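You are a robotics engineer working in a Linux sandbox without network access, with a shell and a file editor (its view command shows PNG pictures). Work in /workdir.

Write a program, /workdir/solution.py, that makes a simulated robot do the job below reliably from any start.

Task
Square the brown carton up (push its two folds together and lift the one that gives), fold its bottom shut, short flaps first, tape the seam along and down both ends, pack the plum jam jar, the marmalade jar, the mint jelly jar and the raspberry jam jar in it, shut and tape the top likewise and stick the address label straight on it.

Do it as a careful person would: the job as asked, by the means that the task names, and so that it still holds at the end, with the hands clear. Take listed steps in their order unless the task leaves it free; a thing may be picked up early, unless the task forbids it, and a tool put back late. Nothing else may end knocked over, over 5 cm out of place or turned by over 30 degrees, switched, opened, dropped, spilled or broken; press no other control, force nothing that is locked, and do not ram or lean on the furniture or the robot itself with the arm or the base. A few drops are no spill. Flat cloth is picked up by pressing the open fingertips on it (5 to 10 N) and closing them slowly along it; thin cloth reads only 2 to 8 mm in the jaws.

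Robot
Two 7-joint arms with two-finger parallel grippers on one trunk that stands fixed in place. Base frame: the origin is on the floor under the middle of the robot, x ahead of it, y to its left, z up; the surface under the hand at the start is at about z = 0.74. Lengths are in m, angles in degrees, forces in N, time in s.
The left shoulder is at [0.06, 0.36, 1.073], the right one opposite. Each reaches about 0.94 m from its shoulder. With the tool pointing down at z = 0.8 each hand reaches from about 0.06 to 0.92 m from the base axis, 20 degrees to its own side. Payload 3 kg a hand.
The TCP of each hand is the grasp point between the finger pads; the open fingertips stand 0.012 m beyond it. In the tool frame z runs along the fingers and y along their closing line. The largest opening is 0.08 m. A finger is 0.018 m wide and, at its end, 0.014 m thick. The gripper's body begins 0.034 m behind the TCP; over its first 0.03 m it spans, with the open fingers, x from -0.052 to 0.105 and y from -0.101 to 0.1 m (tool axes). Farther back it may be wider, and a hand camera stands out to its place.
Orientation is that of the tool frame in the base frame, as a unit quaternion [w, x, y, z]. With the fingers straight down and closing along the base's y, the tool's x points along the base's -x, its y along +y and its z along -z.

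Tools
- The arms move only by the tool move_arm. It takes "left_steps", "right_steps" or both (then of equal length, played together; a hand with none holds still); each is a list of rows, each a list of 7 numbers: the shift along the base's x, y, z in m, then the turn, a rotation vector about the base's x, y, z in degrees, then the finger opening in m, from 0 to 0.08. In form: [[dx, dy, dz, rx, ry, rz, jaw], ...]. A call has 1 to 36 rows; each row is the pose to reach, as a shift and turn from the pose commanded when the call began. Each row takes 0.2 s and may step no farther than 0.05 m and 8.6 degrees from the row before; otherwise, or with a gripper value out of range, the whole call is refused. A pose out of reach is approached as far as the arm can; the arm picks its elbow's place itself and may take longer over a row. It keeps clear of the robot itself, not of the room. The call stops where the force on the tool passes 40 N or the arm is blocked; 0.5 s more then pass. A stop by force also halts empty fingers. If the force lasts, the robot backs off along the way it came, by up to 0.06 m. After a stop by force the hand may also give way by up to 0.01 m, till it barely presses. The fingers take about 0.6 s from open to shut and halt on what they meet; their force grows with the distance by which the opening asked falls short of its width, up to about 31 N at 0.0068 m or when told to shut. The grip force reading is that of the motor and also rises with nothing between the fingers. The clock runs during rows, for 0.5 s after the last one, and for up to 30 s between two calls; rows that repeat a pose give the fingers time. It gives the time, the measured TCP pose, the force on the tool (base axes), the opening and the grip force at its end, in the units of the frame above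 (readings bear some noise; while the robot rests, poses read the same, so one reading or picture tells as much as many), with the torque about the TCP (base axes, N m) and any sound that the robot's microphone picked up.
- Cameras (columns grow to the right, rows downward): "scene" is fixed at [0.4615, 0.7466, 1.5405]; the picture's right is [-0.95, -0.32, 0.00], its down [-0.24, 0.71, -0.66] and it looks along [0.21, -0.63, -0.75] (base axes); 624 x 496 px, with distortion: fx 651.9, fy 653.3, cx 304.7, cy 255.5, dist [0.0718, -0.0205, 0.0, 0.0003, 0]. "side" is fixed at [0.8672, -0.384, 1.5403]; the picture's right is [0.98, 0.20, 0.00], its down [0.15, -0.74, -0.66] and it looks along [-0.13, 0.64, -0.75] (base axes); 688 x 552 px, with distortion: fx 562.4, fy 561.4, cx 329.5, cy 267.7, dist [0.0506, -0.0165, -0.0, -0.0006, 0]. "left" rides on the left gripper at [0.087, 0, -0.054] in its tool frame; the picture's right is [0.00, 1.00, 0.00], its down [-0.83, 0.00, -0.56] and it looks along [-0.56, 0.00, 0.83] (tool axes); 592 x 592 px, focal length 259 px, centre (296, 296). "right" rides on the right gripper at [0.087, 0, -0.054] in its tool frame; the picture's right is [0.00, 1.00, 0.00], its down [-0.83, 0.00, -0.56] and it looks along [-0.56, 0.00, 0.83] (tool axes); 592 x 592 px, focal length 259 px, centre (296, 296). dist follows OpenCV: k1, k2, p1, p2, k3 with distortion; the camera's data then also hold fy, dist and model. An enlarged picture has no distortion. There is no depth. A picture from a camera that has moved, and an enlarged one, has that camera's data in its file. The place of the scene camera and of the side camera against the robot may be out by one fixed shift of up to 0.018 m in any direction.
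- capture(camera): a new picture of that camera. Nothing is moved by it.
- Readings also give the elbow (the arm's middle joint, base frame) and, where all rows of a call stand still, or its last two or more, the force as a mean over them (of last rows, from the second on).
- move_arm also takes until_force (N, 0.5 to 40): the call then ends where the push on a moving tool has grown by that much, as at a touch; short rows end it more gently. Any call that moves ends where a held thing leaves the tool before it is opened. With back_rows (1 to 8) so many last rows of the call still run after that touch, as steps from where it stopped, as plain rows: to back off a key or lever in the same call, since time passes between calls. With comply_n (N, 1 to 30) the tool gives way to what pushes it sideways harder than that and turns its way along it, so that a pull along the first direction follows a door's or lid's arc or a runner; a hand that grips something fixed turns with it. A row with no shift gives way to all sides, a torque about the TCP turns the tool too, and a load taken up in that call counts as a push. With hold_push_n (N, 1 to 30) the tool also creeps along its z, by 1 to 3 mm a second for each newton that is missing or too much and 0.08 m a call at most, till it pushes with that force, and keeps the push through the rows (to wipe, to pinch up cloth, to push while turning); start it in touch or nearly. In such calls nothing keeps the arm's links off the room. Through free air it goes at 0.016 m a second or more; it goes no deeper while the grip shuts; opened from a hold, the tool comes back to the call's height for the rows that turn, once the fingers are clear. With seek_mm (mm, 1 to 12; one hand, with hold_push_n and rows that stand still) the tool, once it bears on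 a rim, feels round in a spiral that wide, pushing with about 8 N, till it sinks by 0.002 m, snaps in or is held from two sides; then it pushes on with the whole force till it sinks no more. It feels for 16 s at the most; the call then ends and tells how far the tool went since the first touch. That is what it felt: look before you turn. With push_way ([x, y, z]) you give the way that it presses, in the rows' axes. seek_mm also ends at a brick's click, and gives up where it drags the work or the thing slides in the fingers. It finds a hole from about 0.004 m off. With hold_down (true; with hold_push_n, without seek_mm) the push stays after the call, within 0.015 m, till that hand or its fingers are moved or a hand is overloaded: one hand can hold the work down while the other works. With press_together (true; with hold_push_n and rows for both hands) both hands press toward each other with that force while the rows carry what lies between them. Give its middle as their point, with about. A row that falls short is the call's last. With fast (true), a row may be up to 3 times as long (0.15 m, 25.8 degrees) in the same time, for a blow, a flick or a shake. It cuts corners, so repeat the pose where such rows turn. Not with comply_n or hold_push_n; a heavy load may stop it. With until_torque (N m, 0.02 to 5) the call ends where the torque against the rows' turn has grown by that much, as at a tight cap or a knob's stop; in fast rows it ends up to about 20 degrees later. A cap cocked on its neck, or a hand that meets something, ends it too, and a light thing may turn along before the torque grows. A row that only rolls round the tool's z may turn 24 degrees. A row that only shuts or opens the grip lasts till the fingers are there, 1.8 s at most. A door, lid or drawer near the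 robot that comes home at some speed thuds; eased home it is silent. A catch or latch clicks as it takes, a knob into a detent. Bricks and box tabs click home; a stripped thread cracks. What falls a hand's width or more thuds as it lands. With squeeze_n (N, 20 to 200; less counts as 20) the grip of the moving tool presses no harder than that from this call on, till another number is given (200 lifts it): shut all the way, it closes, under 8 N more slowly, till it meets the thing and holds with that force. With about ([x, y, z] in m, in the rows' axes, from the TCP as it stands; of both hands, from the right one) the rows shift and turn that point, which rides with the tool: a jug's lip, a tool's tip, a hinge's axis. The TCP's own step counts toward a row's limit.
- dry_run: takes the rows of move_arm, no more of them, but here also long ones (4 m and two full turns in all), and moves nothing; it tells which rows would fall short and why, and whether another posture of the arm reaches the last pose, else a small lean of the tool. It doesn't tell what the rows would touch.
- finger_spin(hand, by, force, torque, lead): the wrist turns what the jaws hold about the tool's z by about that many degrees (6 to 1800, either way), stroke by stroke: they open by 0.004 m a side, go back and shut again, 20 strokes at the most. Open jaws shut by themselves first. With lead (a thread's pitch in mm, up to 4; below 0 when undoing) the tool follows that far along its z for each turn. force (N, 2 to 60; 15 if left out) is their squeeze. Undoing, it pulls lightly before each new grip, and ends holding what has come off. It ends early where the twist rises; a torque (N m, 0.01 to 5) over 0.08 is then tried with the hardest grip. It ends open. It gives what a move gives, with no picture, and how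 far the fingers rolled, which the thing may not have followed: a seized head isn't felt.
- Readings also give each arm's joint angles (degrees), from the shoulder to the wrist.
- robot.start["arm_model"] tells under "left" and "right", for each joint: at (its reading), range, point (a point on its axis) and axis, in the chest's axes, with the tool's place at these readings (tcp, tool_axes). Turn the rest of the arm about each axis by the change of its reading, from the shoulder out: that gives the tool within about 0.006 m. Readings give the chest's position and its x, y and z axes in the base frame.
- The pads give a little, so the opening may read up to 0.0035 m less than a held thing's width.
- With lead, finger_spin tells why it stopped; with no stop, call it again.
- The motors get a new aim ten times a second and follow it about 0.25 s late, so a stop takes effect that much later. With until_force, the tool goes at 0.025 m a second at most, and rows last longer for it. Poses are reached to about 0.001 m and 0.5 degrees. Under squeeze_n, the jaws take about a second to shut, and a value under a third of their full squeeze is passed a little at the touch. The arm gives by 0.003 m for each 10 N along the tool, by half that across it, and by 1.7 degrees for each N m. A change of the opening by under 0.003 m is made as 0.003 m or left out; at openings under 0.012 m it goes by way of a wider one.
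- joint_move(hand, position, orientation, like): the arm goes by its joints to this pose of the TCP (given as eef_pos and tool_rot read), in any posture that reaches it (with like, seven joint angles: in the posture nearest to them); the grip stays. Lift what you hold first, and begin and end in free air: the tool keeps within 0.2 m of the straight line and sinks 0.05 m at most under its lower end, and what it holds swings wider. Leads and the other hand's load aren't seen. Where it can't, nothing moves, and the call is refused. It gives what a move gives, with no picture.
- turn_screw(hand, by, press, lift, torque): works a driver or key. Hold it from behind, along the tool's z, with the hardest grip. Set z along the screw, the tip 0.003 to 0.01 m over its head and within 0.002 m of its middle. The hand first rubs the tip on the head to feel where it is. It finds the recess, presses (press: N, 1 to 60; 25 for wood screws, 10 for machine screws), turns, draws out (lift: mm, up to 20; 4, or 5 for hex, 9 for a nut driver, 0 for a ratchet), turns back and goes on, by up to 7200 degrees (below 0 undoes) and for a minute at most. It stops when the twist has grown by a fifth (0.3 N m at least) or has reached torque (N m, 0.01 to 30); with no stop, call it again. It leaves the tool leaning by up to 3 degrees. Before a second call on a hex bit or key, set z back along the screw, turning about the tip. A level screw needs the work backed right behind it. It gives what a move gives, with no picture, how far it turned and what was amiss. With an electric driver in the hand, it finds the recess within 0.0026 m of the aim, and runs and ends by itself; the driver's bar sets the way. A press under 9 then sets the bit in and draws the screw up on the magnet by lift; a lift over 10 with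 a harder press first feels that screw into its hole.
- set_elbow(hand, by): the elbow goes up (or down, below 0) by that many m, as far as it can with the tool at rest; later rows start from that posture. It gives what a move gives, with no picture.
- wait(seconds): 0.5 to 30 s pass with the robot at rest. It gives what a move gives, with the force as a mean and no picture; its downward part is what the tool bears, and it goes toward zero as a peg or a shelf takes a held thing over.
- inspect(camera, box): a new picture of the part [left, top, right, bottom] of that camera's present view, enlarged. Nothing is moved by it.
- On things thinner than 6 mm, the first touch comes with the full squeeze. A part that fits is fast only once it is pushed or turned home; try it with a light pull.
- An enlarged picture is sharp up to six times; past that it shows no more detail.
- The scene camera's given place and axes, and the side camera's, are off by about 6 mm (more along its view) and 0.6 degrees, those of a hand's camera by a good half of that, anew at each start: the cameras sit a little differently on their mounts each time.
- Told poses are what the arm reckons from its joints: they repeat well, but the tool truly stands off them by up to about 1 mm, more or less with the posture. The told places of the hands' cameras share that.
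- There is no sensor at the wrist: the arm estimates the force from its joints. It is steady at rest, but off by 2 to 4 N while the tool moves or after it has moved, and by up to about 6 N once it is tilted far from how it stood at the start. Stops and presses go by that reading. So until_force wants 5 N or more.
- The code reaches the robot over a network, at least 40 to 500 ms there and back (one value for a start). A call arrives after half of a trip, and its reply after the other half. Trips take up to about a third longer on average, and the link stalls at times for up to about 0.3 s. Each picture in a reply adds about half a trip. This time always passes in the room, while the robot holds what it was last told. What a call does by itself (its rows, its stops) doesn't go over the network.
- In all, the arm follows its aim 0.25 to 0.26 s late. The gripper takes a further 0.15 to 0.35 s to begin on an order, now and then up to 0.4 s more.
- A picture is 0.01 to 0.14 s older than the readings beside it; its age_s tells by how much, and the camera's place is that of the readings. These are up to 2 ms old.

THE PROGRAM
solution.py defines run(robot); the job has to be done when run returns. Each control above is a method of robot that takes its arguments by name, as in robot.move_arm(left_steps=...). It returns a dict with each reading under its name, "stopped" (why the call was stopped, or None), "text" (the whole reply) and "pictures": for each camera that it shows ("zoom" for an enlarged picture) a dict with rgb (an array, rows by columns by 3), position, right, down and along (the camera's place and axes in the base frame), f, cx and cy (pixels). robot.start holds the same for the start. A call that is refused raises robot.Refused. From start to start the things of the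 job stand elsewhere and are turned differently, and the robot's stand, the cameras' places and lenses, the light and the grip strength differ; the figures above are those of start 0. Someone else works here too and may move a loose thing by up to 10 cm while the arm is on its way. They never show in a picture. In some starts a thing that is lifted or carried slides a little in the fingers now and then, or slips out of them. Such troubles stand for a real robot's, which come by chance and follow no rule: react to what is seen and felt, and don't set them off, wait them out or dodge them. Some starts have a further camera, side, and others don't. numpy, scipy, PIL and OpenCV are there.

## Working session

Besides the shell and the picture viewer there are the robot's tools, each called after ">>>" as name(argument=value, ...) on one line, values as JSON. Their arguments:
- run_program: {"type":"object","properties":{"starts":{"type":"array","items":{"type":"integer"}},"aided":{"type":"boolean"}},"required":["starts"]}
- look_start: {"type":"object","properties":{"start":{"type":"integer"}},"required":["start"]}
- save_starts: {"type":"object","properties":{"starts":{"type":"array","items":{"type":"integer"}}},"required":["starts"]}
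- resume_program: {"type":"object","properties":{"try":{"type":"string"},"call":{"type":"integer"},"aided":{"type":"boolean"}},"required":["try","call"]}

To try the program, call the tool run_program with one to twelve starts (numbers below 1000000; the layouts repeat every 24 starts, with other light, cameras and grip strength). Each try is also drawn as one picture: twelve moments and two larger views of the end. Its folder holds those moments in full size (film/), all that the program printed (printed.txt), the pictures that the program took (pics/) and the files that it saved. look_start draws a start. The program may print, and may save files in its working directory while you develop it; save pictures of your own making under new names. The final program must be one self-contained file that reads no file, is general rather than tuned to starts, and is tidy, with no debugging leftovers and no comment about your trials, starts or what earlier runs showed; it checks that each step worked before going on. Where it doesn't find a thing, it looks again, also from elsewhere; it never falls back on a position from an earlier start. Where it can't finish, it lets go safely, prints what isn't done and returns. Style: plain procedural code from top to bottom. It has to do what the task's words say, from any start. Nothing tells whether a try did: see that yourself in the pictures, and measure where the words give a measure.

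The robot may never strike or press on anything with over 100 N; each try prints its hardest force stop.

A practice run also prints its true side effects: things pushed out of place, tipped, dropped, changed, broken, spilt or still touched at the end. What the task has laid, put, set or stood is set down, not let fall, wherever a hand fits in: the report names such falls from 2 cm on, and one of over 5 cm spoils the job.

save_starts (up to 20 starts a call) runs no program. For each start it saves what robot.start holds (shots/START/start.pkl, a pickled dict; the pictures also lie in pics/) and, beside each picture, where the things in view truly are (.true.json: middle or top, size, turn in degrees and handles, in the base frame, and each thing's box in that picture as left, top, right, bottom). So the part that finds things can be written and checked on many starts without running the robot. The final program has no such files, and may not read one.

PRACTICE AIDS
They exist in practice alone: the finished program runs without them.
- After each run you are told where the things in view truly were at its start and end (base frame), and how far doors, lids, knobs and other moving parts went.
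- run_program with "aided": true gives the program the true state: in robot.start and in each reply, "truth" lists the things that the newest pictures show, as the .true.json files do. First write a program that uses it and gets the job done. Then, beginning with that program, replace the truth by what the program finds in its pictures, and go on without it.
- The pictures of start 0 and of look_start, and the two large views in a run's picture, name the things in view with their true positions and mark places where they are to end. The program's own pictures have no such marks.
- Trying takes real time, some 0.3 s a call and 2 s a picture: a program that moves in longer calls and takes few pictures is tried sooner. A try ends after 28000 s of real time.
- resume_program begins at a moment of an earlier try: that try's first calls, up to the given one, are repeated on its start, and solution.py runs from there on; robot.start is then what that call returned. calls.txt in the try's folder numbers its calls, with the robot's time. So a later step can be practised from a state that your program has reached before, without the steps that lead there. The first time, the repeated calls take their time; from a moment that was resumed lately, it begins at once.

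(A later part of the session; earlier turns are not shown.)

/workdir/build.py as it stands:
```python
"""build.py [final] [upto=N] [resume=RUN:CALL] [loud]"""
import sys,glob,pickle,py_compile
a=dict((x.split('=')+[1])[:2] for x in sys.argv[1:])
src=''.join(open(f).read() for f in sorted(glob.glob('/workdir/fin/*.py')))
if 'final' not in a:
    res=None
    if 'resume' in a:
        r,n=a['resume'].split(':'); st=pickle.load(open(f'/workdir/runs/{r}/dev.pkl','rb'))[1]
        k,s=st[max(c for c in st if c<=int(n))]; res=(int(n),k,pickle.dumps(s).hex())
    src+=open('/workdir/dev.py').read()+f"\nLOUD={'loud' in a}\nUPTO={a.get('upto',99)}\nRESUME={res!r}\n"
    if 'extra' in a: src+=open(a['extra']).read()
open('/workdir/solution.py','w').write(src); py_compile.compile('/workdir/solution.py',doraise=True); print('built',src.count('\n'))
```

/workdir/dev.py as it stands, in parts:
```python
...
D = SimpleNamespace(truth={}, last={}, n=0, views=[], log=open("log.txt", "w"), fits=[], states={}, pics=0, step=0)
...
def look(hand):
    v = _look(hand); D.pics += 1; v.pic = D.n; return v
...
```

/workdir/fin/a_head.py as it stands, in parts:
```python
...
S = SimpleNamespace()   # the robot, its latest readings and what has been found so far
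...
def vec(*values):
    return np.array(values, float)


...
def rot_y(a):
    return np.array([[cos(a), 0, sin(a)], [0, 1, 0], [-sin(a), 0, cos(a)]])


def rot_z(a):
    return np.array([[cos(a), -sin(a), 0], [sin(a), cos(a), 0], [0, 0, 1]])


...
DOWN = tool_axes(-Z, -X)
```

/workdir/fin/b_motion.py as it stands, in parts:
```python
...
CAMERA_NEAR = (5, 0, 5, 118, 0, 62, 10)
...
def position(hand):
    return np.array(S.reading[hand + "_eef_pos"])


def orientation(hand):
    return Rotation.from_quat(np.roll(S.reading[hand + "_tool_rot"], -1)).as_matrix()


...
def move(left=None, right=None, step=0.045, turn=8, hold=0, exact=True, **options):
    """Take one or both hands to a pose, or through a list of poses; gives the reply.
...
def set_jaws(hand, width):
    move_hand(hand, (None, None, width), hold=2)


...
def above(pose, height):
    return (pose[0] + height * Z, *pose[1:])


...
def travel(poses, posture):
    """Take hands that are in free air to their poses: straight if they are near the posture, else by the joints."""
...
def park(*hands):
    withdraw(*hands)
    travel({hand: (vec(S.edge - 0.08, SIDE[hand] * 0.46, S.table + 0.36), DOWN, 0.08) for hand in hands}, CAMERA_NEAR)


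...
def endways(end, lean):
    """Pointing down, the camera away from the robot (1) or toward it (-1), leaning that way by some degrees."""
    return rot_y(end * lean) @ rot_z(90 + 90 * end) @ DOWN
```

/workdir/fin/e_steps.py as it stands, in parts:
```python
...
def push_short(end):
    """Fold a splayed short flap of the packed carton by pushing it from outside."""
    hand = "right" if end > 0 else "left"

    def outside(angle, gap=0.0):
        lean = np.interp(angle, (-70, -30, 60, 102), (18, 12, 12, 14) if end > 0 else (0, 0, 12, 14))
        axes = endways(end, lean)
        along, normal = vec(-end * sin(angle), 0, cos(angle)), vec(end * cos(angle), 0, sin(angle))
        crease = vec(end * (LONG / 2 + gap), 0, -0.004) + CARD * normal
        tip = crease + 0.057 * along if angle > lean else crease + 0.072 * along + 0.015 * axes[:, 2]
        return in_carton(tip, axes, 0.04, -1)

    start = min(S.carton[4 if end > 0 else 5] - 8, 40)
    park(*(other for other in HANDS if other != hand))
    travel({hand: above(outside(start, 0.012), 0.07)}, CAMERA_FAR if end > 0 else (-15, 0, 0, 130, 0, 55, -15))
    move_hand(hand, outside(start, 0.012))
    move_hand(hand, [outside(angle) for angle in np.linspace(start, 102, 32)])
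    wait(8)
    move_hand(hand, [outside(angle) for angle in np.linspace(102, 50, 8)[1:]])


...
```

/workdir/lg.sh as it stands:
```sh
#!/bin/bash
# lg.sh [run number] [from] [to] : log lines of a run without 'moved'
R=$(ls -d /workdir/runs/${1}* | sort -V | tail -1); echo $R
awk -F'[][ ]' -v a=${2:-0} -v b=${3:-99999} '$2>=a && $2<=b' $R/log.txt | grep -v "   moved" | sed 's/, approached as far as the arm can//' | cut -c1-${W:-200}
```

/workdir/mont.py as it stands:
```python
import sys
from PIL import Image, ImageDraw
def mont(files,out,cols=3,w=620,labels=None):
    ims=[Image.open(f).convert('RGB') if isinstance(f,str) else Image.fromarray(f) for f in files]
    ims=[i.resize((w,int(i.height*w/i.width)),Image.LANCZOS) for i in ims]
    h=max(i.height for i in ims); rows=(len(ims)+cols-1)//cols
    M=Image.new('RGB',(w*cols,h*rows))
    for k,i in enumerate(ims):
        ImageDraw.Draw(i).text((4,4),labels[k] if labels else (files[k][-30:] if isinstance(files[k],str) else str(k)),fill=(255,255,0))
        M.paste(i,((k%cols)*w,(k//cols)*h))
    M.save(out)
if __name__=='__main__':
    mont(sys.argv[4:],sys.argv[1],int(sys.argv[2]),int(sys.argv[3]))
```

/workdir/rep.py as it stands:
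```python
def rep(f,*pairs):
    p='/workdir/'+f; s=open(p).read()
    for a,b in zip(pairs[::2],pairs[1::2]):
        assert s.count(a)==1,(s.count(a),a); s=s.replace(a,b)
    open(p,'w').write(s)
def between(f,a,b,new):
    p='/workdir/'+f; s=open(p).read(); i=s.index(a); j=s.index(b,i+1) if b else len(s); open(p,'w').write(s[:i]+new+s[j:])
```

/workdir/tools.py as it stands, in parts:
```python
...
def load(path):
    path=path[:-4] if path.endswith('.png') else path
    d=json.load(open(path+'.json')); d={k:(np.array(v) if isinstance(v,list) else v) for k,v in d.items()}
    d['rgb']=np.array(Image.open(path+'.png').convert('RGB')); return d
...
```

>>> resume_program(try="055_start17", call=109, aided=true)

```text
start 17: the program ran to its end; ended at 453 s after 135 calls; force stops 0; side effects: none; picture: runs/063_start17/film.png
truly, at the start (base frame, m): brown carton middle [0.74, 0.12, 0.742], turned -90.0 degrees; plum jam jar middle [0.615, 0.32, 0.773], turned -100.0 degrees; brown carton inside top [0.698, 0.12, 0.813], turned -90.0 degrees; marmalade jar middle [0.615, 0.405, 0.773], turned -88.0 degrees; mint jelly jar middle [0.7, 0.32, 0.773], turned -76.0 degrees; raspberry jam jar middle [0.7, 0.405, 0.773], turned -64.0 degrees; address label middle [0.808, 0.37, 0.815], turned -90.0 degrees; brown carton back bottom flap middle [0.656, -0.02, 0.751], turned to 0.0 degrees (shut 90.0, open 0.0); brown carton right bottom flap middle [0.66, -0.05, 0.744], turned to -0.0 degrees (shut 90.0, open 0.0); brown carton back wall middle [0.74, -0.02, 0.751], turned to 178.0 degrees (shut 90.0, open 0.0); brown carton front bottom flap middle [0.656, 0.12, 0.742], turned to 0.0 degrees (shut 90.0, open 0.0); brown carton back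 top flap middle [0.824, -0.02, 0.751], turned to 0.0 degrees (shut 90.0, open 0.0); brown carton left bottom flap middle [0.66, 0.15, 0.748], turned to 0.0 degrees (shut 90.0, open 0.0); brown carton left wall middle [0.74, 0.15, 0.748], turned to 2.0 degrees (shut 90.0, open 0.0); brown carton front top flap middle [0.824, 0.12, 0.742], turned to 0.0 degrees (shut 90.0, open 0.0); brown carton left top flap middle [0.82, 0.15, 0.748], turned to 0.0 degrees (shut 90.0, open 0.0)
truly, at the end (base frame, m): brown carton middle [0.656, 0.121, 0.859], turned 175.0 degrees; plum jam jar middle [0.615, 0.32, 0.773], turned -100.0 degrees; marmalade jar middle [0.613, 0.402, 0.773], turned -86.0 degrees; mint jelly jar middle [0.7, 0.319, 0.773], turned -76.0 degrees; raspberry jam jar middle [0.7, 0.405, 0.773], turned -66.0 degrees; address label middle [0.808, 0.37, 0.815], turned -90.0 degrees; red tape gun middle [0.67, -0.342, 0.767], turned 72.0 degrees; brown carton front bottom flap middle [0.653, 0.093, 0.929], turned to 52.2 degrees (shut 90.0, open 0.0); brown carton back wall middle [0.636, -0.021, 0.859], turned to 92.6 degrees (shut 90.0, open 0.0); label feeder middle [0.841, 0.37, 0.777], turned -90.0 degrees; brown carton back bottom flap middle [0.639, 0.007, 0.929], turned to 52.6 degrees (shut 90.0, open 0.0); drying rod middle [0.8, -0.557, 0.756], turned -90.0 degrees; brown carton right bottom flap middle [0.58, 0.055, 0.904], turned to 88.6 degrees (shut 90.0, open 0.0); brown carton back top flap middle [0.636, -0.021, 0.775], turned to 0.5 degrees (shut 90.0, open 0.0); drying rod middle [0.8, -0.599, 0.756], turned -90.0 degrees; brown carton left bottom flap middle [0.712, 0.045, 0.904], turned to 88.6 degrees (shut 90.0, open 0.0)
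truly, parts that move: brown carton back bottom flap turns from 90 (shut) to 0 (open) degrees: 0 at the start, 0 to 52.6 on the way, 52.6 at the end; brown carton right bottom flap turns from 90 (shut) to 0 (open) degrees: -0 at the start, -0 to 88.6 on the way, 88.6 at the end; brown carton back wall turns from 90 (shut) to 0 (open) degrees: 178 at the start, 92.6 to 178 on the way, 92.6 at the end; brown carton front bottom flap turns from 90 (shut) to 0 (open) degrees: 0 at the start, 0 to 52.2 on the way, 52.2 at the end; brown carton back top flap turns from 90 (shut) to 0 (open) degrees: 0 at the start, 0 to 0.5 on the way, 0.5 at the end; brown carton left bottom flap turns from 90 (shut) to 0 (open) degrees: 0 at the start, 0 to 88.6 on the way, 88.6 at the end; brown carton left wall turns from 90 (shut) to 0 (open) degrees: 2 at the start, 2 to 87.4 on the way, 87.4 at the end; brown carton front top flap turns from 90 (shut) to 0 (open) degrees: 0 at the start, 0 to 0.1 on the way, 0.1 at the end
[161] experiment:1414 stopped in row 4 (right hand): the held thing left the tool; the commanded pose is now the measured one
2 0 t=333 dt=1.5 red tape gun [ -9. -10. -51.   0.   0.] w 0.0 F [0.2, 0.5, 1.6] 26.2 stopped in row 4 (right hand): the held thing left the tool; the comma
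[183] experiment:1414 stopped in row 4 (right hand): the held thing left the tool; the commanded pose is now the measured one
3 0 t=364 dt=1.5 red tape gun [ -2.  -1. -49.   0.   0.] w 0.0 F [1.0, 0.2, -0.4] 22.8 stopped in row 4 (right hand): the held thing left the tool; the comma
3 4 t=370 dt=7.8 raspberry jam jar [ 0.  1. -6. -2.  0.] w 0.049 F [0.6, -0.4, -3.1] 41.4 
[227] experiment:1414 stopped in row 4 (left hand): the held thing left the tool; the commanded pose is now the measured one
5 0 t=429 dt=1.4 marmalade jar [ -2.  -3. -51.   2.   0.] w 0.0007 F [0.0, 0.1, -0.5] 0.0 stopped in row 4 (left hand): the held thing left the tool; the comman
[242] experiment:1414 stopped in row 4 (right hand): the held thing left the tool; the commanded pose is now the measured one
5 15 t=449 dt=21.6 red tape gun [ -66.  -44. -149.   61.  176.] w 0.0 F [-0.6, 1.4, -1.0] 32.9 stopped in row 4 (right hand): the held thing left the tool; the comma
stop {'name': 'red tape gun', 'centre': [0.67, -0.342, 0.767], 'size': [0.307, 0.125, 0.058], 'yaw': 72.0, 'tilt': 176, 'foot_top_z': [0.727, 0.808], 'handles': [[0.625, -0.425, 0.761]]} ['plum jam jar', 'marmalade jar', 'mint jelly jar', 'raspberry jam jar']
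lifts 7
[244 453s] END
```

```bash
cd /workdir
python3 build.py resume=055_start17:274
```

```text
built 1390
```

>>> resume_program(try="055_start17", call=274, aided=true)

```text
start 17: the program ran to its end; ended at 586 s after 5 calls; force stops 0; side effects: none; picture: runs/064_start17/film.png
truly, at the start (base frame, m): brown carton middle [0.74, 0.12, 0.742], turned -90.0 degrees; plum jam jar middle [0.615, 0.32, 0.773], turned -100.0 degrees; brown carton inside top [0.698, 0.12, 0.813], turned -90.0 degrees; marmalade jar middle [0.615, 0.405, 0.773], turned -88.0 degrees; mint jelly jar middle [0.7, 0.32, 0.773], turned -76.0 degrees; raspberry jam jar middle [0.7, 0.405, 0.773], turned -64.0 degrees; address label middle [0.808, 0.37, 0.815], turned -90.0 degrees; brown carton back bottom flap middle [0.656, -0.02, 0.751], turned to 0.0 degrees (shut 90.0, open 0.0); brown carton right bottom flap middle [0.66, -0.05, 0.744], turned to -0.0 degrees (shut 90.0, open 0.0); brown carton back wall middle [0.74, -0.02, 0.751], turned to 178.0 degrees (shut 90.0, open 0.0); brown carton front bottom flap middle [0.656, 0.12, 0.742], turned to 0.0 degrees (shut 90.0, open 0.0); brown carton back top flap middle [0.824, -0.02, 0.751], turned to 0.0 degrees (shut 90.0, open 0.0); brown carton left bottom flap middle [0.66, 0.15, 0.748], turned to 0.0 degrees (shut 90.0, open 0.0); brown carton left wall middle [0.74, 0.15, 0.748], turned to 2.0 degrees (shut 90.0, open 0.0); brown carton front top flap middle [0.824, 0.12, 0.742], turned to 0.0 degrees (shut 90.0, open 0.0); brown carton left top flap middle [0.82, 0.15, 0.748], turned to 0.0 degrees (shut 90.0, open 0.0)
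truly, at the end (base frame, m): brown carton middle [0.647, 0.108, 0.79], turned -12.0 degrees; plum jam jar middle [0.681, -0.006, 0.781], turned -154.0 degrees; brown carton inside top [0.632, 0.038, 0.748], turned -12.0 degrees; marmalade jar middle [0.56, 0.356, 0.766], turned -50.0 degrees; mint jelly jar middle [0.69, 0.058, 0.781], turned -58.0 degrees; raspberry jam jar middle [0.596, 0.079, 0.781], turned -47.0 degrees; address label middle [0.808, 0.37, 0.815], turned -90.0 degrees; brown carton back top flap middle [0.616, -0.061, 0.86], turned to -51.6 degrees (shut 90.0, open 0.0); brown carton right top flap middle [0.765, 0.01, 0.851], turned to -61.0 degrees (shut 90.0, open 0.0); brown carton back wall middle [0.622, -0.034, 0.79], turned to 92.6 degrees (shut 90.0, open 0.0); red tape gun middle [0.747, -0.323, 0.769], turned 47.0 degrees; brown carton left top flap middle [0.506, 0.064, 0.854], turned to -55.4 degrees (shut 90.0, open 0.0); brown carton right wall middle [0.734, 0.015, 0.79], turned to 87.4 degrees (shut 90.0, open 0.0); brown carton back bottom flap middle [0.63, 0.001, 0.742], turned to 90.2 degrees (shut 90.0, open 0.0); brown carton front top flap middle [0.653, 0.135, 0.86], turned to -51.2 degrees (shut 90.0, open 0.0); brown carton left wall middle [0.535, 0.059, 0.79], turned to 87.4 degrees (shut 90.0, open 0.0)
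truly, parts that move: brown carton back bottom flap turns from 90 (shut) to 0 (open) degrees: 0 at the start, 0 to 90.3 on the way, 90.2 at the end; brown carton right bottom flap turns from 90 (shut) to 0 (open) degrees: -0 at the start, -0 to 90 on the way, 89.9 at the end; brown carton back wall turns from 90 (shut) to 0 (open) degrees: 178 at the start, 92.6 to 178 on the way, 92.6 at the end; brown carton front bottom flap turns from 90 (shut) to 0 (open) degrees: 0 at the start, 0 to 90.3 on the way, 90.2 at the end; brown carton back top flap turns from 90 (shut) to 0 (open) degrees: 0 at the start, -51.6 to 0 on the way, -51.6 at the end; brown carton left bottom flap turns from 90 (shut) to 0 (open) degrees: 0 at the start, 0 to 90 on the way, 89.9 at the end; brown carton left wall turns from 90 (shut) to 0 (open) degrees: 2 at the start, 2 to 87.4 on the way, 87.4 at the end; brown carton front top flap turns from 90 (shut) to 0 (open) degrees: 0 at the start, -89.2 to 1.6 on the way, -51.2 at the end
[276] push_short:908 right hand out of reach: row 7 (row 7: the arm is stretched; short by 0.005 m and 1.0 degrees)
[277] push_short:909 right hand out of reach: row 1 (row 1: the arm is stretched; short by 0.035 m and 6.0 degrees)
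Stopped while folding the top shut: the right hand cannot reach its pose. Not done: folding the top shut, taping the top, sticking the label on
[278] let_go:1271 right hand out of reach: row 1 (row 1: the arm is stretched; short by 0.021 m and 0.0 degrees)
[279 586s] END
```

```bash
cd /workdir && W=175 ./lg.sh "" | grep -v side_views
```

```text
/workdir/runs/064_start17
[274 576s] ===== folding the top shut
[275 576s] push_short:907 l[0.456 0.46  1.1  ] F[ 1 -1  0] w0.0799
[276 579s] push_short:908 r[ 0.759 -0.051  0.981] F[-1  1  1] w0.0400 right hand out of reach: row 7 (row 7: the arm is stretched; short by 0.005 m and 1.0 degrees)
[277 581s] push_short:909 r[ 0.759 -0.051  0.979] F[-1  0  0] w0.0400 right hand out of reach: row 1 (row 1: the arm is stretched; short by 0.035 m and 6.0 degrees)
[278 582s] let_go:1271 l[0.456 0.46  1.1  ] F[1 0 1] w0.0799 r[ 0.758 -0.053  0.998] F[-1  1  0] w0.0400 right hand out of reach: row 1 (row 1: the arm is stretched; short by 
[279 583s] let_go:1271 l[0.456 0.46  1.1  ] F[0 1 0] w0.0799 r[ 0.646 -0.198  1.1  ] F[-1  1  1] w0.0400
[279 586s] END
```

```bash
cd /workdir && python3 - <<'E'
from rep import *
rep('fin/e_steps.py','''        axes = endways(end, lean)
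        along, normal = vec(-end''','''        axes = endways(end, -lean)
        along, normal = vec(-end''','above(outside(start, 0.012), 0.07)','above(outside(start, 0.012), 0.09)')
E
python3 build.py resume=055_start17:274 upto=7; cat src/label_e.py | head -50
```

```text
built 1390
def run(robot):
    init(robot)
    L=A(0.808,0.37,0.815); Z=Rz(0)
    def P(x,z,al=50,j=None):
        R=Z@Ry(al)@frame(A(1,0,0),x=A(0,1,0)); return L+Z@A(x,0,z)-R@A(0,0,0.012),R,j
    p=P(-0.08,0.1); jm('left',p[0],p[1],[0,35,0,110,0,-10,-90])
    go(left=[P(-0.06,0.03,j=0.04),P(-0.035,0.001)],v=0.02,hold=1)
    go(left=P(-0.035,0.001,j=0.03),hold=1); go(left=P(-0.030,0.013,j=0.018),v=0.005,hold=1); zoom('left',L-A(0.03,0,0),0.06)
    go(left=P(-0.029,0.015,j=0.0),hold=3); brief('shut'); zoom('left',L-A(0.03,0,0),0.06); tr('address')
    go(left=[P(-0.04,0.04),P(-0.08,0.17)],v=0.015); tr('address')
    Q=Rz(-10); o=A(0.643,0.040,0.839); L=o+Q@A(0,0.034,0); Z=Q
    def lay(a): return P(0.05-0.0667*np.cos(np.radians(a))-0.018*np.cos(np.radians(50)),0.0667*np.sin(np.radians(a))+0.018*np.sin(np.radians(50)))
    p=lay(58); go(left=[(p[0]+A(0,0,0.06),p[1])]); qs(); zoom('left',L+A(0.02,0,0.05),0.09); tr('address')
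    go(left=lay(58),v=0.01,hold=1); zoom('left',L+A(0.02,0,0.02),0.08); tr('address')
    go(left=[lay(a) for a in range(54,25,-4)],hold=1); brief(); zoom('left',L+A(0.0,0,0.02),0.08); tr('address')
    go(left=[lay(a) for a in range(22,-3,-4)],hold=1); brief(); qs(); zoom('left',L+A(0.0,0,0.0),0.08); zoom('side',L,0.1); tr('address')
    go(left=(None,None,0.02),hold=3); brief(); zoom('left',L+A(0.0,0,0.0),0.08); tr('address')
    go(left=P(-0.05,0.018),v=0.005,hold=1); brief(); zoom('left',L+A(0.0,0,0.0),0.08); tr('address')
    go(left=P(-0.09,0.03),v=0.005,hold=1); brief(); zoom('left',L+A(0.0,0,0.0),0.08); zoom('side',L,0.1); tr('address')
```

>>> resume_program(try="055_start17", call=274, aided=true)

```text
start 17: the program ran to its end; ended at 684 s after 40 calls; force stops 0; side effects: none; picture: runs/065_start17/film.png
truly, at the start (base frame, m): brown carton middle [0.74, 0.12, 0.742], turned -90.0 degrees; plum jam jar middle [0.615, 0.32, 0.773], turned -100.0 degrees; brown carton inside top [0.698, 0.12, 0.813], turned -90.0 degrees; marmalade jar middle [0.615, 0.405, 0.773], turned -88.0 degrees; mint jelly jar middle [0.7, 0.32, 0.773], turned -76.0 degrees; raspberry jam jar middle [0.7, 0.405, 0.773], turned -64.0 degrees; address label middle [0.808, 0.37, 0.815], turned -90.0 degrees; brown carton back bottom flap middle [0.656, -0.02, 0.751], turned to 0.0 degrees (shut 90.0, open 0.0); brown carton right bottom flap middle [0.66, -0.05, 0.744], turned to -0.0 degrees (shut 90.0, open 0.0); brown carton back wall middle [0.74, -0.02, 0.751], turned to 178.0 degrees (shut 90.0, open 0.0); brown carton front bottom flap middle [0.656, 0.12, 0.742], turned to 0.0 degrees (shut 90.0, open 0.0); brown carton back top flap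 middle [0.824, -0.02, 0.751], turned to 0.0 degrees (shut 90.0, open 0.0); brown carton left bottom flap middle [0.66, 0.15, 0.748], turned to 0.0 degrees (shut 90.0, open 0.0); brown carton left wall middle [0.74, 0.15, 0.748], turned to 2.0 degrees (shut 90.0, open 0.0); brown carton front top flap middle [0.824, 0.12, 0.742], turned to 0.0 degrees (shut 90.0, open 0.0); brown carton left top flap middle [0.82, 0.15, 0.748], turned to 0.0 degrees (shut 90.0, open 0.0)
truly, at the end (base frame, m): brown carton middle [0.648, 0.11, 0.79], turned -13.0 degrees; plum jam jar middle [0.682, -0.003, 0.781], turned -154.0 degrees; marmalade jar middle [0.56, 0.356, 0.766], turned -50.0 degrees; mint jelly jar middle [0.69, 0.06, 0.781], turned -58.0 degrees; raspberry jam jar middle [0.597, 0.081, 0.781], turned -47.0 degrees; address label middle [0.808, 0.37, 0.815], turned -90.0 degrees; pressing block middle [0.28, 0.64, 0.758], turned 0.0 degrees
truly, parts that move: brown carton back bottom flap turns from 90 (shut) to 0 (open) degrees: 0 at the start, 0 to 90.2 on the way, 90 at the end; brown carton right bottom flap turns from 90 (shut) to 0 (open) degrees: -0 at the start, -0 to 89.9 on the way, 89.7 at the end; brown carton back wall turns from 90 (shut) to 0 (open) degrees: 178 at the start, 92.6 to 178 on the way, 92.6 at the end; brown carton front bottom flap turns from 90 (shut) to 0 (open) degrees: 0 at the start, 0 to 90.2 on the way, 90 at the end; brown carton back top flap turns from 90 (shut) to 0 (open) degrees: 0 at the start, -51.6 to 90 on the way, 52.5 at the end; brown carton left bottom flap turns from 90 (shut) to 0 (open) degrees: 0 at the start, 0 to 89.8 on the way, 89.7 at the end; brown carton left wall turns from 90 (shut) to 0 (open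) degrees: 2 at the start, 2 to 87.4 on the way, 87.4 at the end; brown carton front top flap turns from 90 (shut) to 0 (open) degrees: 0 at the start, -51.2 to 89.8 on the way, 51.9 at the end
[314 684s] END
```

```bash
cd /workdir && W=175 ./lg.sh "" 
```

```text
/workdir/runs/065_start17
[274 576s] ===== folding the top shut
[275 576s] push_short:907 l[0.456 0.46  1.1  ] F[ 0 -1  0] w0.0799
[276 579s] push_short:908 r[ 0.82  -0.004  0.95 ] F[1 0 0] w0.0400
[277 582s] push_short:909 r[ 0.819 -0.005  0.86 ] F[0 1 0] w0.0400
[278 583s] push_short:910 r[0.683 0.026 0.839] F[-3  0  2] w0.0398
[280 599s] push_short:912 r[0.699 0.023 0.887] F[0 0 0] w0.0400
[281 601s] side_views:597 l[0.456 0.46  1.1  ] F[ 0  0 -1] w0.0799 r[0.699 0.023 1.027] F[ 0  1 -1] w0.0400
[282 602s] side_views:597 l[0.457 0.46  1.1  ] F[1 1 0] w0.0799 r[ 0.646 -0.201  1.1  ] F[-1  0  1] w0.0400
[283 604s] side_views:598 l[0.636 0.227 1.1  ] F[-2  1  0] w0.0799 r[ 0.636 -0.153  1.1  ] F[0 0 0] w0.0799
[285 607s] FIT standing [0.634 0.037] [-13.  93.  61. -55. -51. -51.] 0.98 T[0.647 0.108 0.79 ] y-13.0 t90 in[0.631, 0.038, 0.748] btf=-52 bw=93 fbf=90 ftf=-51 ltf=-55 lw=87 r
[286 607s] push_short:907 r[ 0.635 -0.2    1.1  ] F[ 0  0 -1] w0.0799
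[287 608s] push_short:907 r[ 0.455 -0.46   1.101] F[ 0  1 -2] w0.0799
[288 612s] push_short:908 l[0.451 0.078 0.95 ] F[0 1 0] w0.0400
[289 614s] push_short:909 l[0.452 0.077 0.861] F[-1  0  1] w0.0400
[290 615s] push_short:910 l[0.587 0.048 0.84 ] F[0 1 4] w0.0400
[292 631s] push_short:912 l[0.571 0.051 0.886] F[0 0 0] w0.0400
[293 633s] side_views:597 l[0.571 0.051 1.026] F[ 0  1 -1] w0.0400 r[ 0.456 -0.46   1.1  ] F[0 1 0] w0.0799
[294 634s] side_views:597 l[0.571 0.2   1.1  ] F[ 0  0 -1] w0.0400 r[ 0.455 -0.46   1.101] F[1 0 1] w0.0799
[295 636s] side_views:598 l[0.634 0.227 1.1  ] F[ 0 -1  0] w0.0799 r[ 0.633 -0.153  1.1  ] F[ 0  2 -1] w0.0799
[297 640s] FIT standing [0.634 0.037] [-13.  93.  61.  61. -51. -50.] 0.97 T[0.647 0.108 0.79 ] y-13.0 t90 in[0.631, 0.038, 0.748] btf=-52 bw=93 fbf=90 ftf=-51 ltf=59 lw=87 rt
[298 640s] fold_long:944 l[0.64  0.066 0.904] F[ 0 -1  0] w0.0799 r[ 0.603 -0.13   0.951] F[-1  1  1] w0.0599
[299 643s] fold_long:945 l[0.641 0.066 0.847] F[2 3 5] w0.0797
[300 645s] fold_long:946 r[ 0.604 -0.1    0.851] F[-1  2 -1] w0.0599
[301 646s] fold_long:947 r[ 0.624 -0.008  0.874] F[-3 -4  2] w0.0598
[302 651s] fold_long:948 l[0.64  0.097 0.955] F[-1 -1  0] w0.0799
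[303 652s] fold_long:949 r[0.627 0.002 0.855] F[-3 -1  8] w0.0598
[304 655s] fold_long:951 l[0.664 0.173 0.85 ] F[1 0 0] w0.0599
[305 657s] fold_long:952 l[0.643 0.071 0.855] F[1 4 6] w0.0599
[307 672s] fold_long:954 l[0.647 0.09  0.882] F[0 0 0] w0.0599 r[ 0.622 -0.017  0.882] F[-1  0 -1] w0.0599
[308 675s] side_views:597 l[0.646 0.09  1.022] F[2 0 0] w0.0599 r[ 0.622 -0.016  1.022] F[-2  0  0] w0.0599
[309 676s] side_views:597 l[0.645 0.201 1.1  ] F[ 1  0 -1] w0.0599 r[ 0.622 -0.2    1.101] F[ 0  0 -1] w0.0599
[310 678s] side_views:598 l[0.634 0.227 1.1  ] F[ 0  1 -1] w0.0799 r[ 0.634 -0.154  1.1  ] F[-1  2  1] w0.0799
[312 679s] FIT standing [0.636 0.039] [-13.  93.  89.  89.  52.  53.] 0.8 T[0.648 0.11  0.79 ] y-13.0 t90 in[0.632, 0.04, 0.748] bbf=90 btf=52 bw=93 fbf=90 ftf=52 ltf=89 lw=87
[313 679s] work:1304 l[0.634 0.227 1.1  ] F[ 0  1 -1] w0.0799 r[ 0.634 -0.2    1.1  ] F[ 1  0 -1] w0.0799
[314 681s] work:1304 l[0.456 0.46  1.1  ] F[0 0 1] w0.0799 r[ 0.456 -0.46   1.1  ] F[1 0 1] w0.0799
[314 684s] END
```

```bash
cd /workdir && cut -c1-210 runs/049_start17/printed.txt | tail -24; cat > x1.py <<'E'
def experiment():
    S.robot.capture(camera="right")
    print(D.truth.get("red tape gun"))
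E
python3 - <<'E'
import pickle
st=pickle.load(open('/workdir/runs/060_start17/dev.pkl','rb'))[1]; print(sorted(st)[:30])
E
ls runs/028_start17/pics runs/027_start17/pics | grep right | head
```

```text
shut t=609.8 |l [0.772 0.37  0.839] e[ 1.  0. -0.] F[-0.9, 0.8, 0.3] w0.000 |r [ 0.696 -0.312  0.969] e[-0. -0.  0.] F[-0.6, -0.1, -2.1] w0.060
   T address label {'centre': [0.813, 0.37, 0.828], 'size': [0.06, 0.1, 0.0], 'yaw': -90.0, 'tilt': 1, 'foot_top_z': [0.815, 0.841]}
   T address label {'centre': [0.813, 0.37, 0.828], 'size': [0.06, 0.1, 0.0], 'yaw': -90.0, 'tilt': 1, 'foot_top_z': [0.815, 0.841]}
   q [63.3, 20.1, -40.3, 128.1, -21.4, -2.3, -49.3] [8.7, 21.4, -4.8, 105.0, 2.3, 53.8, -7.2]
   T address label {'centre': [0.671, 0.069, 0.939], 'size': [0.06, 0.1, 0.0], 'yaw': -100.0, 'tilt': 57, 'foot_top_z': [0.898, 0.98]}
   T address label {'centre': [0.672, 0.069, 0.88], 'size': [0.06, 0.1, 0.0], 'yaw': -100.0, 'tilt': 55, 'foot_top_z': [0.839, 0.92]}
 t=620.2 |l [0.621 0.08  0.891] e[ 1.  1. -1.] F[-0.9, 1.1, 1.2] w0.000 |r [ 0.696 -0.312  0.969] e[-0.  0.  0.] F[-0.9, 0.8, -0.1] w0.060
   T address label {'centre': [0.659, 0.072, 0.866], 'size': [0.06, 0.1, 0.0], 'yaw': -100.0, 'tilt': 31, 'foot_top_z': [0.839, 0.893]}
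 t=622.7 |l [0.614 0.08  0.863] e[0. 1. 3.] F[-2.4, 2.3, 8.6] w0.000 |r [ 0.696 -0.312  0.97 ] e[-0.  0.  0.] F[-1.1, 0.9, -0.3] w0.060
   q [66.3, 36.5, -41.4, 132.1, -16.1, -19.3, -44.4] [8.7, 21.4, -4.8, 104.9, 2.3, 53.8, -7.1]
   T address label {'centre': [0.655, 0.072, 0.852], 'size': [0.06, 0.1, 0.0], 'yaw': -100.0, 'tilt': 1, 'foot_top_z': [0.839, 0.865]}
 t=625.4 |l [0.614 0.08  0.865] e[1. 0. 5.] F[2.9, 1.0, 3.2] w0.020 |r [ 0.696 -0.312  0.969] e[-0.  0.  0.] F[-0.2, 0.3, 0.7] w0.060
   T address label {'centre': [0.651, 0.073, 0.85], 'size': [0.06, 0.1, 0.0], 'yaw': -100.0, 'tilt': 3, 'foot_top_z': [0.839, 0.861]}
 t=627.5 |l [0.593 0.084 0.866] e[ 1.  0. -0.] F[-0.2, 0.8, -0.2] w0.020 |r [ 0.696 -0.312  0.969] e[-0.  0.  0.] F[-1.1, 1.3, 0.8] w0.060
   T address label {'centre': [0.637, 0.077, 0.848], 'size': [0.06, 0.1, 0.0], 'yaw': -98.0, 'tilt': 9, 'foot_top_z': [0.839, 0.856]}
 t=630.3 |l [0.554 0.091 0.878] e[ 1.  0. -1.] F[-0.7, 0.5, 0.6] w0.020 |r [ 0.696 -0.312  0.969] e[-0.  0.  0.] F[-1.0, 2.7, 0.8] w0.060
   T address label {'centre': [0.637, 0.077, 0.84], 'size': [0.06, 0.1, 0.0], 'yaw': -98.0, 'tilt': 0, 'foot_top_z': [0.839, 0.84]}
[109, 110, 111, 112, 113, 114, 115, 116, 117, 118, 119, 120, 121, 122, 123, 124, 125, 126, 127, 128, 129, 130, 131, 132, 133, 134, 135, 136, 137]
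```

```bash
cd /workdir && cat > x1.py <<'E'
def experiment():
    park("left"); look("right")
    g = D.truth["red tape gun"]; GR = rot_z(g["yaw"]) @ DOWN; out = []
    for k, (dx, dz, pitch) in enumerate(((0, 0, 0), (-0.01, 0, 0), (-0.03, 0, 0), (0, 0.006, 0), (0, 0, 6), (0.006, 0, 0))):
        g = D.truth["red tape gun"]; GR = rot_z(g["yaw"]) @ rot_y(pitch) @ DOWN
        gp = vec(*g["centre"][:2], 0.769 + dz) + rot_z(g["yaw"]) @ vec(-0.045 + dx, -0.0165, 0)
        if k == 0: travel({"right": (gp + 0.15 * Z, GR, 0.05)}, CAMERA_NEAR)
        move(right=(gp, GR, 0.05), step=0.015); set_jaws("right", 0)
        r = S.robot.capture(camera="right"); out.append((r["pictures"]["right"], position("right"), orientation("right"), dict(D.truth["red tape gun"])))
        set_jaws("right", 0.05)
    pickle.dump((out, S.mount, S.tint), open("data.pkl", "wb"))
E
python3 build.py resume=055_start17:109 extra=x1.py
```

```text
built 1401
```

>>> resume_program(try="055_start17", call=109, aided=true)

```text
start 17: the program ran to its end; ended at 289 s after 27 calls; force stops 0; side effects: none; picture: runs/066_start17/film.png
truly, at the start (base frame, m): brown carton middle [0.74, 0.12, 0.742], turned -90.0 degrees; plum jam jar middle [0.615, 0.32, 0.773], turned -100.0 degrees; brown carton inside top [0.698, 0.12, 0.813], turned -90.0 degrees; marmalade jar middle [0.615, 0.405, 0.773], turned -88.0 degrees; mint jelly jar middle [0.7, 0.32, 0.773], turned -76.0 degrees; raspberry jam jar middle [0.7, 0.405, 0.773], turned -64.0 degrees; address label middle [0.808, 0.37, 0.815], turned -90.0 degrees; brown carton back bottom flap middle [0.656, -0.02, 0.751], turned to 0.0 degrees (shut 90.0, open 0.0); brown carton right bottom flap middle [0.66,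 -0.05, 0.744], turned to -0.0 degrees (shut 90.0, open 0.0); brown carton back wall middle [0.74, -0.02, 0.751], turned to 178.0 degrees (shut 90.0, open 0.0); brown carton front bottom flap middle [0.656, 0.12, 0.742], turned to 0.0 degrees (shut 90.0, open 0.0); brown carton back top flap middle [0.824, -0.02, 0.751], turned to 0.0 degrees (shut 90.0, open 0.0); brown carton left bottom flap middle [0.66, 0.15, 0.748], turned to 0.0 degrees (shut 90.0, open 0.0); brown carton left wall middle [0.74, 0.15, 0.748], turned to 2.0 degrees (shut 90.0, open 0.0); brown carton front top flap middle [0.824, 0.12, 0.742], turned to 0.0 degrees (shut 90.0, open 0.0); brown carton left top flap middle [0.82, 0.15, 0.748], turned to 0.0 degrees (shut 90.0, open 0.0)
truly, at the end (base frame, m): brown carton middle [0.656, 0.121, 0.859], turned 175.0 degrees; plum jam jar middle [0.615, 0.32, 0.773], turned -100.0 degrees; marmalade jar middle [0.615, 0.405, 0.773], turned -88.0 degrees; mint jelly jar middle [0.7, 0.32, 0.773], turned -76.0 degrees; raspberry jam jar middle [0.7, 0.405, 0.773], turned -64.0 degrees; address label middle [0.808, 0.37, 0.815], turned -90.0 degrees; red tape gun middle [0.744, -0.287, 0.769], turned 10.0 degrees; drying rod middle [0.8, -0.557, 0.756], turned -90.0 degrees; drying rod middle [0.8, -0.599, 0.756], turned -90.0 degrees; brown carton back wall middle [0.636, -0.021, 0.859], turned to 92.6 degrees (shut 90.0, open 0.0); rod rest middle [0.8, -0.62, 0.746], turned -90.0 degrees; drying rod middle [0.8, -0.641, 0.756], turned -90.0 degrees; brown carton left top flap middle [0.748, 0.04, 0.779], turned to -0.0 degrees (shut 90.0, open 0.0); brown carton back bottom flap middle [0.639, 0.007, 0.929], turned to 52.6 degrees (shut 90.0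, open 0.0); brown carton left wall middle [0.748, 0.04, 0.859], turned to 87.4 degrees (shut 90.0, open 0.0); brown carton left bottom flap middle [0.712, 0.045, 0.904], turned to 88.6 degrees (shut 90.0, open 0.0)
truly, parts that move: brown carton back bottom flap turns from 90 (shut) to 0 (open) degrees: 0 at the start, 0 to 52.6 on the way, 52.6 at the end; brown carton right bottom flap turns from 90 (shut) to 0 (open) degrees: -0 at the start, -0 to 88.6 on the way, 88.6 at the end; brown carton back wall turns from 90 (shut) to 0 (open) degrees: 178 at the start, 92.6 to 178 on the way, 92.6 at the end; brown carton front bottom flap turns from 90 (shut) to 0 (open) degrees: 0 at the start, 0 to 52.2 on the way, 52.2 at the end; brown carton back top flap turns from 90 (shut) to 0 (open) degrees: 0 at the start, 0 to 0.5 on the way, 0.5 at the end; brown carton left bottom flap turns from 90 (shut) to 0 (open) degrees: 0 at the start, 0 to 88.6 on the way, 88.6 at the end; brown carton left wall turns from 90 (shut) to 0 (open) degrees: 2 at the start, 2 to 87.4 on the way, 87.4 at the end; brown carton front top flap turns from 90 (shut) to 0 (open) degrees: 0 at the start, 0 to 0.1 on the way, 0.1 at the end
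[136 289s] END
```

```bash
cd /workdir && R=$(ls -d runs/* | sort -V | tail -1); python3 mont.py v/a.png 3 500 $(ls $R/pics/*right.png | tail -6)
```

```text
(no output)
```

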